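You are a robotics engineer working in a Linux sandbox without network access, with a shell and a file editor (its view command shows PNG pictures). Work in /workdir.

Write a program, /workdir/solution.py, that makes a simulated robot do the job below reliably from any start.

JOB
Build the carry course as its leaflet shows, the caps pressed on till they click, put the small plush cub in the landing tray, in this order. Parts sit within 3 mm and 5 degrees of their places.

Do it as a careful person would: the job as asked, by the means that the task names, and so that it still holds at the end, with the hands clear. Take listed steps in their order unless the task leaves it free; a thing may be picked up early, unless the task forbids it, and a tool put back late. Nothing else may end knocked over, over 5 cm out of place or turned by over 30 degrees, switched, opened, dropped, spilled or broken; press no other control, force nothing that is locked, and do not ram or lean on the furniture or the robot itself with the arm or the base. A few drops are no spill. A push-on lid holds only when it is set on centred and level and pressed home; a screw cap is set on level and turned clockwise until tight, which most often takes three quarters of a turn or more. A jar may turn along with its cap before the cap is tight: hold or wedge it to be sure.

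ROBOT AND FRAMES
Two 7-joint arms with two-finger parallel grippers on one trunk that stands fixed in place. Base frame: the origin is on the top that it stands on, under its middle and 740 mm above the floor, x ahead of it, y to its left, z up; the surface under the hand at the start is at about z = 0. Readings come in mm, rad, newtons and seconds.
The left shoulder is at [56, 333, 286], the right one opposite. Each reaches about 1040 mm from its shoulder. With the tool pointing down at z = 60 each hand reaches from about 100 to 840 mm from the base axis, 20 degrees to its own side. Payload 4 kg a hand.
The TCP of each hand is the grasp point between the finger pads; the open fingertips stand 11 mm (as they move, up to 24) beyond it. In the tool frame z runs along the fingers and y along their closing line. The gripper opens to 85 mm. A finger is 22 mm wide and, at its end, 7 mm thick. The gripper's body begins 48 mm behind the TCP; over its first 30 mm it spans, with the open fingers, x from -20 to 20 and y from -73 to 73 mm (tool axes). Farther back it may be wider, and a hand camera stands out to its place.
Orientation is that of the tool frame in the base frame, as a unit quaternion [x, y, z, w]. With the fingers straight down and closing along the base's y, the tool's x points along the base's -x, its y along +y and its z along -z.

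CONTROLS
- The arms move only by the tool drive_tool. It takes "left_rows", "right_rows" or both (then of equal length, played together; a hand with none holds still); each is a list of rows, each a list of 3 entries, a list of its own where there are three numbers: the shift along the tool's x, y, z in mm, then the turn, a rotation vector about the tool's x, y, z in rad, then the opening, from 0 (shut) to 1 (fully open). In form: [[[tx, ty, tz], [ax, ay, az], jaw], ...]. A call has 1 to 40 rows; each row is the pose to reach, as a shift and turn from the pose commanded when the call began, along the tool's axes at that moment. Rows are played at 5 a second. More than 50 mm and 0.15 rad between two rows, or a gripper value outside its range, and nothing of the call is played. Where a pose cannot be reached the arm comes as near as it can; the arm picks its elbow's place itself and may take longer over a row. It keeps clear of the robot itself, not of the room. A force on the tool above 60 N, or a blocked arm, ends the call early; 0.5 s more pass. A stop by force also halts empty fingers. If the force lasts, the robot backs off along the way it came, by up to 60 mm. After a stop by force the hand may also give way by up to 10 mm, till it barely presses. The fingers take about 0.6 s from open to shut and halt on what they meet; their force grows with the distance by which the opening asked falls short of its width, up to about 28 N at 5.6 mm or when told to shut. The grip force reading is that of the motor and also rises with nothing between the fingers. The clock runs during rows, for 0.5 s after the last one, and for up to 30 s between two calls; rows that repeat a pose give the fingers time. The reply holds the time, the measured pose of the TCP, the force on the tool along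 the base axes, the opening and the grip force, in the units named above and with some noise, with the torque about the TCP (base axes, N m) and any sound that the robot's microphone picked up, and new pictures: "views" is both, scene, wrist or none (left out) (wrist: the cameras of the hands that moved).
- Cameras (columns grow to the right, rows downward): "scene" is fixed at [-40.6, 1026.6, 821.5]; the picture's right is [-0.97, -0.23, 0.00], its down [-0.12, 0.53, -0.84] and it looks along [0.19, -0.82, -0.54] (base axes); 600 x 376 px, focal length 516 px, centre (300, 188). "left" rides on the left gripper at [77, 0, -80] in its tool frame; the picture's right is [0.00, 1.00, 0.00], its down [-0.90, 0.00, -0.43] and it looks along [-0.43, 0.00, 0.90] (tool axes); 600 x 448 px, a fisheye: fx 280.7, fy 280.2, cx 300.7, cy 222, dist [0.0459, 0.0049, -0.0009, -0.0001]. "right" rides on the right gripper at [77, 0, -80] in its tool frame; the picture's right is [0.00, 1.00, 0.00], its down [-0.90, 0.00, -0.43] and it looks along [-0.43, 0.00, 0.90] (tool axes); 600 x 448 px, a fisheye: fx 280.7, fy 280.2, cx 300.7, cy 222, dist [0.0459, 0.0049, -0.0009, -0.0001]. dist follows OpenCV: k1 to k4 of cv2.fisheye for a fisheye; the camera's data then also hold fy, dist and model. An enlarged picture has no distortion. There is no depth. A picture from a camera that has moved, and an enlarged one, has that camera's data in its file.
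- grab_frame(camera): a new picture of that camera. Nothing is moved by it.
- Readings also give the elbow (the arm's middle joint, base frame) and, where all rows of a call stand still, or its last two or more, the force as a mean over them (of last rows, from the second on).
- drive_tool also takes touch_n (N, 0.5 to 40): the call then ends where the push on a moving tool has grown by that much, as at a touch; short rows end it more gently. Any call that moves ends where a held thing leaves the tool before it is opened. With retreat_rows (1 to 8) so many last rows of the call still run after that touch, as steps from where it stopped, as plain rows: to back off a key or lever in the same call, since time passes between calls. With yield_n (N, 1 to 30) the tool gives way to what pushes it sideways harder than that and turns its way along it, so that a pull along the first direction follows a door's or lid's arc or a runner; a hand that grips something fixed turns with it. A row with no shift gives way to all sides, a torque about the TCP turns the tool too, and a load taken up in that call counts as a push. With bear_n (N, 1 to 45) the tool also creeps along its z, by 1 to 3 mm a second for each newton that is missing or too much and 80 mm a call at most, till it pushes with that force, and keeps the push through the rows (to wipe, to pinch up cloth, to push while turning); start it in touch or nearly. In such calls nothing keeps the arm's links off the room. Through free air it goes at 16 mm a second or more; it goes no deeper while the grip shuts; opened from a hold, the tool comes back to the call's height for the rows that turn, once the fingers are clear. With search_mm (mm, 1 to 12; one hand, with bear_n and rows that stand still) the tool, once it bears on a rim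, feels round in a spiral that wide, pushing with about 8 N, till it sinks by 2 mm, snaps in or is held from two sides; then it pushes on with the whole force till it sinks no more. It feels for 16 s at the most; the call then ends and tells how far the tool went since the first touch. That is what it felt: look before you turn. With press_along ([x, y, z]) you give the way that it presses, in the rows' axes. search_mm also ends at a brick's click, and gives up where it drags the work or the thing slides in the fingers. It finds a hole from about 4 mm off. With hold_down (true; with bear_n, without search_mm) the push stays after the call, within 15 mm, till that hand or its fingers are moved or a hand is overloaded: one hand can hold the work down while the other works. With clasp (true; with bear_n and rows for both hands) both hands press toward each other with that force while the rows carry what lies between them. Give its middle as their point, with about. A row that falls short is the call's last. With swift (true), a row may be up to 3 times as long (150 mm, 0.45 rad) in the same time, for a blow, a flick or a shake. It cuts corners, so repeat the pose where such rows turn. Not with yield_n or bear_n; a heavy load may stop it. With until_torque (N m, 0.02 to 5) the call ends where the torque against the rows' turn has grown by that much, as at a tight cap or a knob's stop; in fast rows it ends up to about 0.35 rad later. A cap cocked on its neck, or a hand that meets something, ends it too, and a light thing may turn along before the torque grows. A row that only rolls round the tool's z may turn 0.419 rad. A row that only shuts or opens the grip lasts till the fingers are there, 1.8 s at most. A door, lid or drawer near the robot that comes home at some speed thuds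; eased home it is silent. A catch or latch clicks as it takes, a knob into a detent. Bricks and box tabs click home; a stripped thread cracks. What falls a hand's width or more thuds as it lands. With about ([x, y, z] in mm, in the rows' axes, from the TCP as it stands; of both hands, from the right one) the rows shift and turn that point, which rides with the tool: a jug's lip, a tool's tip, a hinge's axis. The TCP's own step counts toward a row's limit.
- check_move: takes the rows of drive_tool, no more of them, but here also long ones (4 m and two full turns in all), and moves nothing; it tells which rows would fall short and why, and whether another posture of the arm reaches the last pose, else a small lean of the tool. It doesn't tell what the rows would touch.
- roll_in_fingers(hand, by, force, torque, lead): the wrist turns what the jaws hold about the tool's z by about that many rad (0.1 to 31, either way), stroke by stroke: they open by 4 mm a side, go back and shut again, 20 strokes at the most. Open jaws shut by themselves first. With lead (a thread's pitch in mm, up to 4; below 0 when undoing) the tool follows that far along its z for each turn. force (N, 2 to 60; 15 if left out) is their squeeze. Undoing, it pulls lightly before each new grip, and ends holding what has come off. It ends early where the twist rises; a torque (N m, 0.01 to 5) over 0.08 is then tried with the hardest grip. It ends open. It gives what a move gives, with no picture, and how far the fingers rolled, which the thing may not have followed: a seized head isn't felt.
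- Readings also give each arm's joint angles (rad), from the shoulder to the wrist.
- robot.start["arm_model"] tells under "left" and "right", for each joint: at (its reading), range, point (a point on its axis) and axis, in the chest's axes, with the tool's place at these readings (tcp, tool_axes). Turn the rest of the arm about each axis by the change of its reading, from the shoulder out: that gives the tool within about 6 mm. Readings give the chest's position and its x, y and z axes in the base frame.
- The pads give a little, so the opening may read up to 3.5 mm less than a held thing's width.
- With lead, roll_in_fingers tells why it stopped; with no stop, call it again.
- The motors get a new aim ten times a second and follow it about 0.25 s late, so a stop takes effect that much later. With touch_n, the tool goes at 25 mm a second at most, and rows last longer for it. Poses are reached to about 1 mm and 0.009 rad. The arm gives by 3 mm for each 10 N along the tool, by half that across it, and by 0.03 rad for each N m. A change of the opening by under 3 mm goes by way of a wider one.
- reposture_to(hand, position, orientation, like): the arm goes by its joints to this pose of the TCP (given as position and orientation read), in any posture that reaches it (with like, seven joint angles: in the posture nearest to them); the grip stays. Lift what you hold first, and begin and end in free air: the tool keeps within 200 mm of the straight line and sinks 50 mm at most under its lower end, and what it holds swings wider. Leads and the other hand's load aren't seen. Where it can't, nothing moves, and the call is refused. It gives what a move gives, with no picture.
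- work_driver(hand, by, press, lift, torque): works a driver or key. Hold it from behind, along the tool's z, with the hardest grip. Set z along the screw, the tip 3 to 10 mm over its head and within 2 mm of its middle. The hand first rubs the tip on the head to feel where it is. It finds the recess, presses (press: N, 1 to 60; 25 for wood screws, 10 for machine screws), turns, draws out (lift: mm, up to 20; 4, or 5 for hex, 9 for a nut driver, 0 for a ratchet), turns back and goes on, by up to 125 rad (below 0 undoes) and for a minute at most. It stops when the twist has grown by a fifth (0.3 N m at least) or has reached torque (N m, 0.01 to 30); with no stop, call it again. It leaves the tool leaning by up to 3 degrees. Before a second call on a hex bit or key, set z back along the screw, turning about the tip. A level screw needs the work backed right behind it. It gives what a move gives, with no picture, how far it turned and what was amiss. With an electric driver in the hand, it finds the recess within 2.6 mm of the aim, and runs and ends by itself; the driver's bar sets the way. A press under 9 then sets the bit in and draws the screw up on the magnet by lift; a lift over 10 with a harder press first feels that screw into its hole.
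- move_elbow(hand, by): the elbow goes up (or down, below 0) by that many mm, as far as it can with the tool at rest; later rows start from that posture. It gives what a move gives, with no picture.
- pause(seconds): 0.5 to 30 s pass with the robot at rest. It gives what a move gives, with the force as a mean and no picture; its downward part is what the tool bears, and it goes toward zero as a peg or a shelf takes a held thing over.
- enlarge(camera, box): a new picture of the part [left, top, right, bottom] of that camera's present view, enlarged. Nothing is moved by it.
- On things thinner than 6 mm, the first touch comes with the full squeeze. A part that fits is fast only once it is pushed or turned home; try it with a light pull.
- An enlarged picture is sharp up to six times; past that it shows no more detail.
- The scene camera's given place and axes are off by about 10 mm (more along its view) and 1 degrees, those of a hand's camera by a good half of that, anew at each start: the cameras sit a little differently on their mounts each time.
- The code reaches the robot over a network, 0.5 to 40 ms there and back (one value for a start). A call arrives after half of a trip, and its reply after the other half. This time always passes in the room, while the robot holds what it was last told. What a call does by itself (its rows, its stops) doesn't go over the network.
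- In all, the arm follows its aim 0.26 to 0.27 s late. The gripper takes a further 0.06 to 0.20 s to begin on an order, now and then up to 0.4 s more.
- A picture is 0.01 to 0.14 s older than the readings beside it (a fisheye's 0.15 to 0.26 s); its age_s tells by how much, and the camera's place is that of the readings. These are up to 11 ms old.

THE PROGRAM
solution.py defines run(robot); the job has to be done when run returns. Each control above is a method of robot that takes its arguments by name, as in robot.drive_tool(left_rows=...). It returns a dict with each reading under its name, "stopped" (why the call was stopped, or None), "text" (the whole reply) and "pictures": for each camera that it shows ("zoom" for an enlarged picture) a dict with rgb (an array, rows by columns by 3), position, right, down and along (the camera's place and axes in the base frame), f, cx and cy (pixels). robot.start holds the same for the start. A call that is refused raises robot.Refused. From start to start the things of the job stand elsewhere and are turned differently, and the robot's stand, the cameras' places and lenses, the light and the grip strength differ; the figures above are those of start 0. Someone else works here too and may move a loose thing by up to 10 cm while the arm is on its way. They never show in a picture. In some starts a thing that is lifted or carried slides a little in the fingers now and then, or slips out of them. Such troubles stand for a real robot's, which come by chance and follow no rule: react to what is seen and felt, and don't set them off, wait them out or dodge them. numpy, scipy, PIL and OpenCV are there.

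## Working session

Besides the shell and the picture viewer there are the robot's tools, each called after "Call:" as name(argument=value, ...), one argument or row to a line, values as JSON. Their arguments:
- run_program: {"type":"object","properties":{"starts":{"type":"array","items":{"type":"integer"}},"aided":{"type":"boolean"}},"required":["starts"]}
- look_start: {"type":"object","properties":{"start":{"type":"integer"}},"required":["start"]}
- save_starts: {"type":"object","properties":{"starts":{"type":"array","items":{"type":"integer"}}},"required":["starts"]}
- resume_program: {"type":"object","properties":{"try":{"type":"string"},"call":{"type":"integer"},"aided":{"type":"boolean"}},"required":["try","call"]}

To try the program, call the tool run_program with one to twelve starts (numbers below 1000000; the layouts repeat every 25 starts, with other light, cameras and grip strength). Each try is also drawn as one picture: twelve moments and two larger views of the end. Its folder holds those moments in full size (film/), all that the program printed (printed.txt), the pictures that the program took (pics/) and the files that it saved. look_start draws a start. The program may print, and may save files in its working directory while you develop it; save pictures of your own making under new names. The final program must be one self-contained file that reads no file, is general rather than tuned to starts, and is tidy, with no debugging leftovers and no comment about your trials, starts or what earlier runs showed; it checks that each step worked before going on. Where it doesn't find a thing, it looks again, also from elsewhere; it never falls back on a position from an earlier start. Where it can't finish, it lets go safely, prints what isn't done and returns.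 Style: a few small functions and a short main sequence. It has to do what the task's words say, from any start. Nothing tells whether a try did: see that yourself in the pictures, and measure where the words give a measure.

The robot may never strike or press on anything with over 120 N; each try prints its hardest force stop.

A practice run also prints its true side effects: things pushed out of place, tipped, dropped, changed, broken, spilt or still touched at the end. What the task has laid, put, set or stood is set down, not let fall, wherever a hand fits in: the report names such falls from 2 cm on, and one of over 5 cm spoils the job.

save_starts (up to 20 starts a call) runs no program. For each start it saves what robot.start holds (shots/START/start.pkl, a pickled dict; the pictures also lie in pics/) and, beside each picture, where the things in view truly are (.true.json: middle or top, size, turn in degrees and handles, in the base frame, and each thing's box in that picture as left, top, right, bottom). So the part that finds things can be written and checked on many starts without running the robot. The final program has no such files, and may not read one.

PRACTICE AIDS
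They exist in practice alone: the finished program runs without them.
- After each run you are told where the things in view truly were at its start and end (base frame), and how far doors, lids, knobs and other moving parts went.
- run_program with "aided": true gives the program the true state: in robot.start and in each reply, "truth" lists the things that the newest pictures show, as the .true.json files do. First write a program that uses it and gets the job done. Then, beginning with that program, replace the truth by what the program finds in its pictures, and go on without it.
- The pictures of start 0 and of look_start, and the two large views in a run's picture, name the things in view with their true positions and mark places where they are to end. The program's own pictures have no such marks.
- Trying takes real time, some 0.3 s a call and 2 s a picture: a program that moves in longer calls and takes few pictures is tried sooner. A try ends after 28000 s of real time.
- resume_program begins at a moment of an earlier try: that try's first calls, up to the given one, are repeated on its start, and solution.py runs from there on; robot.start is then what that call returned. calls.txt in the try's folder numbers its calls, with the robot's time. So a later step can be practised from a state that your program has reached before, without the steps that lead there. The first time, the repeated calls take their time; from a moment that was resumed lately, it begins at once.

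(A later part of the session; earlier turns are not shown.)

Call:
run_program(
  starts=[704,708,709,710,711,712,714,717,720,721,723,724],
)

```text
start 704: the program ran to its end; ended at 517 s after 382 calls; force stops 0; side effects: none; picture: runs/049_start704/film.png
truly, at the start (base frame, mm): hurdle post middle [400.0, 322.0, 69.0], turned -90.0 degrees; hurdle post middle [400.0, 258.0, 69.0], turned -90.0 degrees; striped crossbar middle [257.0, 326.0, 6.0], turned 88.0 degrees; landing tray middle [300.0, -400.0, 17.0], turned 81.0 degrees; post cap middle [449.0, 292.0, 11.0], turned -12.0 degrees; post cap middle [402.0, 386.0, 11.0], turned 167.0 degrees; small plush cub middle [320.0, 122.0, 36.0]; landing tray top [300.0, -400.0, 4.0], turned 81.0 degrees; course leaflet middle [612.0, -20.0, 133.0], turned -88.0 degrees; black lab book middle [630.0, 340.0, 7.0], turned -87.0 degrees
truly, at the end (base frame, mm): hurdle post middle [262.0, 0.0, 81.0], turned 109.0 degrees; hurdle post middle [378.0, 0.0, 81.0], turned -60.0 degrees; striped crossbar middle [320.0, 0.0, 127.0], turned 90.0 degrees; landing tray middle [320.0, -126.0, 33.0], turned 90.0 degrees; post cap middle [378.0, 0.0, 144.0], turned -37.0 degrees; post cap middle [262.0, 0.0, 144.0], turned -165.0 degrees; small plush cub middle [320.0, -121.0, 40.0]; landing tray top [320.0, -126.0, 20.0], turned -90.0 degrees
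the cap is no longer where it was; trying again
The course is built and the cub lies in the tray.

start 708: the program ran to its end; ended at 868 s after 593 calls; force stops 0; side effects: none; picture: runs/049_start708/film.png
truly, at the start (base frame, mm): hurdle post middle [400.0, 322.0, 69.0], turned -90.0 degrees; hurdle post middle [400.0, 258.0, 69.0], turned -90.0 degrees; striped crossbar middle [216.0, 320.0, 6.0], turned -162.0 degrees; landing tray middle [353.0, -361.0, 17.0], turned 62.0 degrees; post cap middle [343.0, 258.0, 11.0], turned 18.0 degrees; post cap middle [300.0, 307.0, 11.0], turned -125.0 degrees; small plush cub middle [320.0, 122.0, 36.0]; landing tray top [353.0, -361.0, 4.0], turned 62.0 degrees; course leaflet middle [599.0, -30.0, 133.0], turned -89.0 degrees; black lab book middle [630.0, 340.0, 7.0], turned -87.0 degrees
truly, at the end (base frame, mm): hurdle post middle [262.0, 0.0, 81.0], turned 120.0 degrees; hurdle post middle [378.0, 0.0, 81.0], turned -53.0 degrees; striped crossbar middle [320.0, 0.0, 127.0], turned 90.0 degrees; landing tray middle [320.0, -125.0, 33.0], turned 90.0 degrees; post cap middle [262.0, 0.0, 144.0], turned -80.0 degrees; post cap middle [378.0, 0.0, 144.0], turned -123.0 degrees; small plush cub middle [319.0, -122.0, 40.0]; landing tray top [320.0, -125.0, 20.0], turned -90.0 degrees
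the cap is not in the fingers; trying again
no hand can get at the cap; trying again
The course is built and the cub lies in the tray.

start 709: the program ran to its end; ended at 863 s after 574 calls; force stops 0; side effects: none; picture: runs/049_start709/film.png
truly, at the start (base frame, mm): hurdle post middle [300.0, 322.0, 69.0], turned -90.0 degrees; hurdle post middle [300.0, 258.0, 69.0], turned -90.0 degrees; striped crossbar middle [343.0, 286.0, 6.0], turned 174.0 degrees; landing tray middle [253.0, -417.0, 17.0], turned -17.0 degrees; post cap middle [390.0, 98.0, 11.0], turned -23.0 degrees; post cap middle [-21.0, 306.0, 11.0], turned -90.0 degrees; small plush cub middle [220.0, 122.0, 36.0]; landing tray top [253.0, -417.0, 4.0], turned -17.0 degrees; course leaflet middle [527.0, -64.0, 133.0], turned -90.0 degrees; black lab book middle [530.0, 340.0, 7.0], turned -87.0 degrees; white lab book middle [530.0, -450.0, 7.0], turned -94.0 degrees
truly, at the end (base frame, mm): hurdle post middle [162.0, 0.0, 81.0], turned -120.0 degrees; hurdle post middle [278.0, 0.0, 81.0], turned -60.0 degrees; striped crossbar middle [220.0, 1.0, 127.0], turned -90.0 degrees; landing tray middle [219.0, -125.0, 33.0], turned -90.0 degrees; post cap middle [278.0, 0.0, 144.0], turned -22.0 degrees; post cap middle [162.0, 0.0, 144.0], turned 76.0 degrees; small plush cub middle [220.0, -122.0, 40.0]; landing tray top [219.0, -125.0, 20.0], turned -90.0 degrees; white lab book middle [530.0, -450.0, 7.0], turned -94.0 degrees; black lab book middle [530.0, 340.0, 7.0], turned -87.0 degrees
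the cap is not in the fingers; trying again
The course is built and the cub lies in the tray.

start 710: the program ran to its end; ended at 459 s after 342 calls; force stops 0; side effects: none; picture: runs/049_start710/film.png
truly, at the start (base frame, mm): hurdle post middle [400.0, 322.0, 69.0], turned -90.0 degrees; hurdle post middle [400.0, 258.0, 69.0], turned -90.0 degrees; striped crossbar middle [135.0, 209.0, 6.0], turned -167.0 degrees; landing tray middle [358.0, -404.0, 17.0], turned -98.0 degrees; post cap middle [177.0, -11.0, 11.0], turned -143.0 degrees; post cap middle [483.0, 97.0, 11.0], turned -32.0 degrees; small plush cub middle [320.0, 122.0, 36.0]; landing tray top [358.0, -404.0, 4.0], turned -98.0 degrees; course leaflet middle [639.0, -51.0, 133.0], turned -98.0 degrees; black lab book middle [630.0, 340.0, 7.0], turned -87.0 degrees; white lab book middle [630.0, -450.0, 7.0], turned -94.0 degrees
truly, at the end (base frame, mm): hurdle post middle [262.0, 0.0, 81.0], turned -150.0 degrees; hurdle post middle [378.0, 0.0, 81.0], turned -60.0 degrees; striped crossbar middle [320.0, 0.0, 127.0], turned -90.0 degrees; landing tray middle [319.0, -125.0, 33.0], turned -90.0 degrees; post cap middle [262.0, 0.0, 144.0], turned -24.0 degrees; post cap middle [378.0, 0.0, 144.0], turned 28.0 degrees; small plush cub middle [321.0, -121.0, 40.0]; landing tray top [319.0, -125.0, 20.0], turned -90.0 degrees
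The course is built and the cub lies in the tray.

start 711: the program ran to its end; ended at 698 s after 484 calls; force stops 0; side effects: none; picture: runs/049_start711/film.png
truly, at the start (base frame, mm): hurdle post middle [400.0, 322.0, 69.0], turned -90.0 degrees; hurdle post middle [400.0, 258.0, 69.0], turned -90.0 degrees; striped crossbar middle [325.0, 306.0, 6.0], turned -173.0 degrees; landing tray middle [340.0, -381.0, 17.0], turned 150.0 degrees; post cap middle [398.0, 220.0, 12.0], turned 143.0 degrees; post cap middle [466.0, -28.0, 11.0], turned -55.0 degrees; small plush cub middle [320.0, 122.0, 36.0]; landing tray top [340.0, -381.0, 4.0], turned 150.0 degrees; course leaflet middle [639.0, -47.0, 133.0], turned -84.0 degrees; black lab book middle [630.0, 340.0, 7.0], turned -87.0 degrees
truly, at the end (base frame, mm): hurdle post middle [262.0, 0.0, 81.0], turned -120.0 degrees; hurdle post middle [378.0, 0.0, 81.0], turned -60.0 degrees; striped crossbar middle [319.0, 0.0, 127.0], turned -90.0 degrees; landing tray middle [320.0, -126.0, 33.0], turned 90.0 degrees; post cap middle [262.0, 0.0, 144.0], turned -13.0 degrees; post cap middle [378.0, 0.0, 144.0], turned 35.0 degrees; small plush cub middle [321.0, -122.0, 40.0]; landing tray top [320.0, -126.0, 20.0], turned -90.0 degrees
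the fingers met something on their way to the cap; trying again
The course is built and the cub lies in the tray.

start 712: the program ran to its end; ended at 498 s after 351 calls; force stops 0; side effects: none; picture: runs/049_start712/film.png
truly, at the start (base frame, mm): hurdle post middle [400.0, 322.0, 69.0], turned -90.0 degrees; hurdle post middle [400.0, 258.0, 69.0], turned -90.0 degrees; striped crossbar middle [210.0, 343.0, 6.0], turned 27.0 degrees; landing tray middle [351.0, -377.0, 17.0], turned 162.0 degrees; post cap middle [104.0, 143.0, 11.0], turned -42.0 degrees; post cap middle [439.0, 154.0, 11.0], turned -42.0 degrees; small plush cub middle [320.0, 122.0, 36.0]; landing tray top [351.0, -377.0, 4.0], turned 162.0 degrees; course leaflet middle [645.0, -44.0, 133.0], turned -92.0 degrees; black lab book middle [630.0, 340.0, 7.0], turned -87.0 degrees
truly, at the end (base frame, mm): hurdle post middle [262.0, 0.0, 81.0], turned -60.0 degrees; hurdle post middle [378.0, 0.0, 81.0], turned -60.0 degrees; striped crossbar middle [320.0, 1.0, 127.0], turned -90.0 degrees; landing tray middle [320.0, -125.0, 33.0], turned 90.0 degrees; post cap middle [262.0, 0.0, 144.0], turned 17.0 degrees; post cap middle [377.0, 0.0, 144.0], turned -102.0 degrees; small plush cub middle [321.0, -120.0, 40.0]; landing tray top [320.0, -125.0, 20.0], turned -90.0 degrees
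The course is built and the cub lies in the tray.

start 714: the program ran to its end; ended at 477 s after 337 calls; force stops 0; side effects: none; picture: runs/049_start714/film.png
truly, at the start (base frame, mm): hurdle post middle [400.0, 322.0, 69.0], turned -90.0 degrees; hurdle post middle [400.0, 258.0, 69.0], turned -90.0 degrees; striped crossbar middle [228.0, 282.0, 6.0], turned -102.0 degrees; landing tray middle [263.0, -372.0, 17.0], turned -163.0 degrees; post cap middle [282.0, 428.0, 11.0], turned -136.0 degrees; post cap middle [199.0, -33.0, 11.0], turned -9.0 degrees; small plush cub middle [320.0, 122.0, 36.0]; landing tray top [263.0, -372.0, 4.0], turned -163.0 degrees; course leaflet middle [619.0, -43.0, 133.0], turned -82.0 degrees; black lab book middle [630.0, 340.0, 7.0], turned -87.0 degrees
truly, at the end (base frame, mm): hurdle post middle [262.0, 0.0, 81.0], turned -120.0 degrees; hurdle post middle [378.0, 0.0, 81.0], turned -60.0 degrees; striped crossbar middle [320.0, 1.0, 127.0], turned -90.0 degrees; landing tray middle [320.0, -125.0, 33.0], turned 90.0 degrees; post cap middle [378.0, 0.0, 144.0], turned -166.0 degrees; post cap middle [262.0, 0.0, 144.0], turned 141.0 degrees; small plush cub middle [320.0, -123.0, 40.0]; landing tray top [320.0, -125.0, 20.0], turned -90.0 degrees
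The course is built and the cub lies in the tray.

start 717: the program ran to its end; ended at 537 s after 393 calls; force stops 0; side effects: none; picture: runs/049_start717/film.png
truly, at the start (base frame, mm): hurdle post middle [400.0, 322.0, 69.0], turned -90.0 degrees; hurdle post middle [400.0, 258.0, 69.0], turned -90.0 degrees; striped crossbar middle [190.0, 332.0, 6.0], turned 130.0 degrees; landing tray middle [229.0, -362.0, 17.0], turned -29.0 degrees; post cap middle [393.0, 429.0, 11.0], turned -41.0 degrees; post cap middle [437.0, 344.0, 11.0], turned -78.0 degrees; small plush cub middle [320.0, 122.0, 36.0]; landing tray top [229.0, -362.0, 4.0], turned -29.0 degrees; course leaflet middle [585.0, -78.0, 133.0], turned -83.0 degrees; black lab book middle [630.0, 340.0, 7.0], turned -87.0 degrees
truly, at the end (base frame, mm): hurdle post middle [262.0, 0.0, 81.0], turned -60.0 degrees; hurdle post middle [378.0, 0.0, 81.0], turned -60.0 degrees; striped crossbar middle [320.0, 0.0, 127.0], turned 90.0 degrees; landing tray middle [320.0, -125.0, 33.0], turned -90.0 degrees; post cap middle [262.0, 0.0, 144.0], turned -41.0 degrees; post cap middle [378.0, 0.0, 144.0], turned -64.0 degrees; small plush cub middle [318.0, -125.0, 40.0]; landing tray top [320.0, -125.0, 20.0], turned -90.0 degrees
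the cap is no longer where it was; trying again
The course is built and the cub lies in the tray.

start 720: the program ran to its end; ended at 627 s after 434 calls; force stops 0; side effects: none; picture: runs/049_start720/film.png
truly, at the start (base frame, mm): hurdle post middle [400.0, 322.0, 69.0], turned -90.0 degrees; hurdle post middle [400.0, 258.0, 69.0], turned -90.0 degrees; striped crossbar middle [277.0, 324.0, 6.0], turned -94.0 degrees; landing tray middle [227.0, -314.0, 17.0], turned 148.0 degrees; post cap middle [461.0, 133.0, 11.0], turned 95.0 degrees; post cap middle [183.0, 178.0, 11.0], turned -45.0 degrees; small plush cub middle [320.0, 122.0, 36.0]; landing tray top [227.0, -314.0, 4.0], turned 148.0 degrees; black lab book middle [630.0, 340.0, 7.0], turned -87.0 degrees; course leaflet middle [628.0, -79.0, 133.0], turned -90.0 degrees
truly, at the end (base frame, mm): hurdle post middle [378.0, 0.0, 81.0], turned -118.0 degrees; hurdle post middle [262.0, 0.0, 81.0], turned -73.0 degrees; striped crossbar middle [320.0, 0.0, 127.0], turned -90.0 degrees; landing tray middle [320.0, -125.0, 33.0], turned 90.0 degrees; post cap middle [378.0, 0.0, 144.0], turned 4.0 degrees; post cap middle [262.0, 0.0, 144.0], turned 45.0 degrees; small plush cub middle [318.0, -125.0, 40.0]; landing tray top [320.0, -125.0, 20.0], turned -90.0 degrees
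the post is not in the fingers; trying again
the crossbar is no longer where it was; trying again
The course is built and the cub lies in the tray.

start 721: the program ran to its end; ended at 485 s after 348 calls; force stops 0; side effects: none; picture: runs/049_start721/film.png
truly, at the start (base frame, mm): hurdle post middle [400.0, 322.0, 69.0], turned -90.0 degrees; hurdle post middle [400.0, 258.0, 69.0], turned -90.0 degrees; striped crossbar middle [251.0, 381.0, 6.0], turned -72.0 degrees; landing tray middle [236.0, -390.0, 17.0], turned -67.0 degrees; post cap middle [96.0, 183.0, 11.0], turned -78.0 degrees; post cap middle [448.0, 303.0, 11.0], turned -97.0 degrees; small plush cub middle [320.0, 122.0, 36.0]; landing tray top [236.0, -390.0, 4.0], turned -67.0 degrees; course leaflet middle [540.0, -55.0, 133.0], turned -87.0 degrees; black lab book middle [630.0, 340.0, 7.0], turned -87.0 degrees
truly, at the end (base frame, mm): hurdle post middle [262.0, 0.0, 81.0], turned -120.0 degrees; hurdle post middle [378.0, 0.0, 81.0], turned -60.0 degrees; striped crossbar middle [320.0, 0.0, 127.0], turned -90.0 degrees; landing tray middle [320.0, -126.0, 33.0], turned -90.0 degrees; post cap middle [262.0, 0.0, 144.0], turned -18.0 degrees; post cap middle [378.0, 0.0, 144.0], turned -157.0 degrees; small plush cub middle [318.0, -121.0, 40.0]; landing tray top [320.0, -126.0, 20.0], turned -90.0 degrees
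The course is built and the cub lies in the tray.

start 723: the program ran to its end; ended at 443 s after 340 calls; force stops 0; side effects: none; picture: runs/049_start723/film.png
truly, at the start (base frame, mm): hurdle post middle [400.0, 322.0, 69.0], turned -90.0 degrees; hurdle post middle [400.0, 258.0, 69.0], turned -90.0 degrees; striped crossbar middle [251.0, 350.0, 6.0], turned 92.0 degrees; landing tray middle [330.0, -357.0, 17.0], turned 171.0 degrees; post cap middle [189.0, 124.0, 11.0], turned 26.0 degrees; post cap middle [79.0, 216.0, 11.0], turned 78.0 degrees; small plush cub middle [320.0, 122.0, 36.0]; landing tray top [330.0, -357.0, 4.0], turned 171.0 degrees; course leaflet middle [611.0, -85.0, 133.0], turned -80.0 degrees; black lab book middle [630.0, 340.0, 7.0], turned -87.0 degrees
truly, at the end (base frame, mm): hurdle post middle [262.0, 0.0, 81.0], turned -120.0 degrees; hurdle post middle [378.0, 0.0, 81.0], turned -60.0 degrees; striped crossbar middle [320.0, 0.0, 127.0], turned 90.0 degrees; landing tray middle [320.0, -125.0, 33.0], turned 90.0 degrees; post cap middle [378.0, 0.0, 144.0], turned 56.0 degrees; post cap middle [262.0, 0.0, 144.0], turned 108.0 degrees; small plush cub middle [320.0, -122.0, 40.0]; landing tray top [320.0, -125.0, 20.0], turned -90.0 degrees
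The course is built and the cub lies in the tray.

start 724: the program ran to its end; ended at 483 s after 341 calls; force stops 0; side effects: none; picture: runs/049_start724/film.png
truly, at the start (base frame, mm): hurdle post middle [400.0, 322.0, 69.0], turned -90.0 degrees; hurdle post middle [400.0, 258.0, 69.0], turned -90.0 degrees; striped crossbar middle [244.0, 365.0, 6.0], turned 11.0 degrees; landing tray middle [282.0, -327.0, 17.0], turned -35.0 degrees; post cap middle [164.0, 242.0, 11.0], turned 90.0 degrees; post cap middle [203.0, 19.0, 11.0], turned 38.0 degrees; small plush cub middle [320.0, 122.0, 36.0]; landing tray top [282.0, -327.0, 4.0], turned -35.0 degrees; course leaflet middle [612.0, -42.0, 133.0], turned -83.0 degrees; black lab book middle [630.0, 340.0, 7.0], turned -87.0 degrees
truly, at the end (base frame, mm): hurdle post middle [262.0, -1.0, 81.0], turned -60.0 degrees; hurdle post middle [378.0, -1.0, 81.0], turned -60.0 degrees; striped crossbar middle [320.0, 0.0, 127.0], turned -90.0 degrees; landing tray middle [320.0, -126.0, 33.0], turned -90.0 degrees; post cap middle [262.0, -1.0, 144.0], turned 149.0 degrees; post cap middle [378.0, -1.0, 144.0], turned 8.0 degrees; small plush cub middle [320.0, -120.0, 40.0]; landing tray top [320.0, -126.0, 20.0], turned -90.0 degrees
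The course is built and the cub lies in the tray.
```

```bash
cd /workdir && md5sum solution.py runs/048_start600/solution.py runs/049_start724/solution.py; grep -cE "note\(|Spy|#D|open\(|truth" solution.py; awk 'length>120' solution.py; grep "trying again" runs/04[89]_*/printed.txt | sed 's#runs/##; s#/printed.txt##'; python3 - <<'E'
from PIL import Image, ImageDraw
import glob
fs=sorted(glob.glob('runs/04[89]_*/film.png'))
S=Image.new('RGB',(6*320,4*250))
for i,f in enumerate(fs):
    im=Image.open(f).convert('RGB').crop((40,660,500,1000)).resize((320,250)); ImageDraw.Draw(im).text((4,4),f[9:17],fill='red')
    S.paste(im,(320*(i%6),250*(i//6)))
S.save('v/ends.png')
E
```

```text
e7a31b51f32efeab7e5121cc55854cd8  solution.py
e7a31b51f32efeab7e5121cc55854cd8  runs/048_start600/solution.py
e7a31b51f32efeab7e5121cc55854cd8  runs/049_start724/solution.py
0
048_start600:the post is not in the fingers; trying again
048_start601:the cap is not in the fingers; trying again
048_start602:the fingers met something on their way to the crossbar; trying again
048_start605:the crossbar is not in the fingers; trying again
048_start613:the cap is no longer where it was; trying again
048_start615:the cap is not in the fingers; trying again
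048_start615:the tray is no longer where it was; trying again
048_start616:the cap is not in the fingers; trying again
049_start704:the cap is no longer where it was; trying again
049_start708:the cap is not in the fingers; trying again
049_start708:no hand can get at the cap; trying again
049_start709:the cap is not in the fingers; trying again
049_start711:the fingers met something on their way to the cap; trying again
049_start717:the cap is no longer where it was; trying again
049_start720:the post is not in the fingers; trying again
049_start720:the crossbar is no longer where it was; trying again
```

View /workdir/v/ends.png

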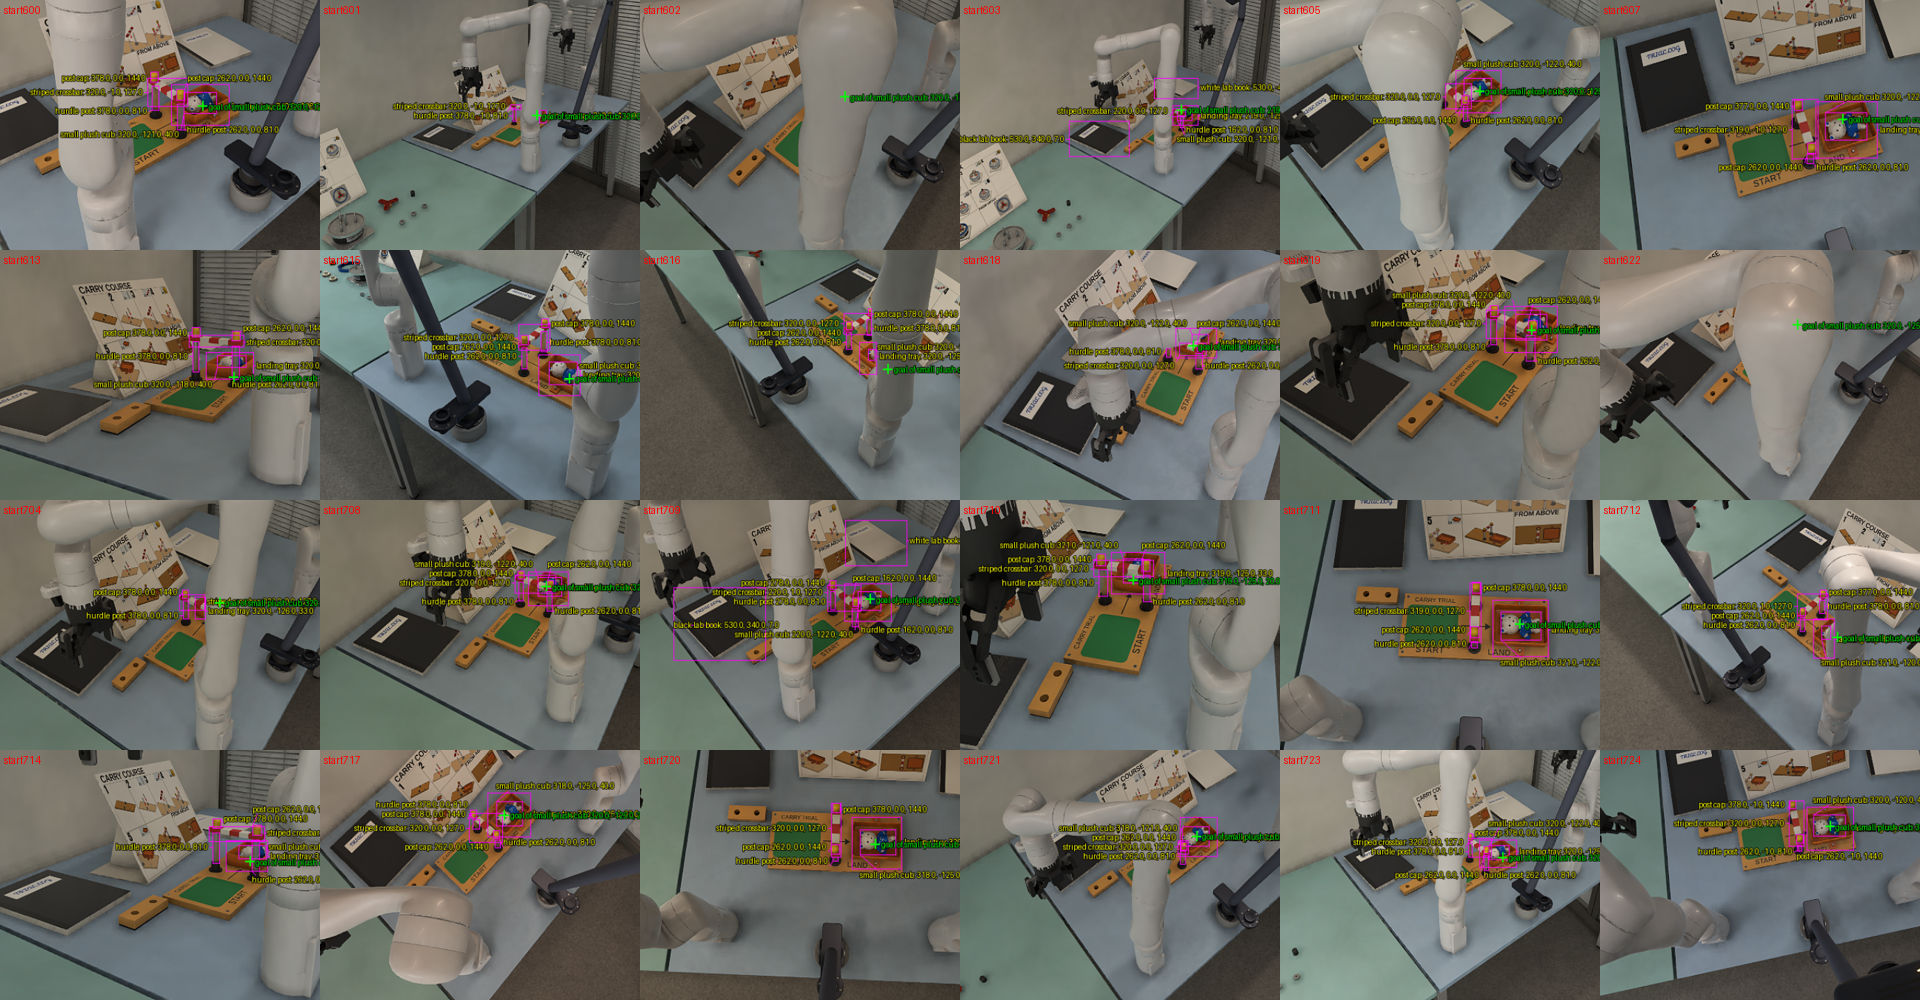

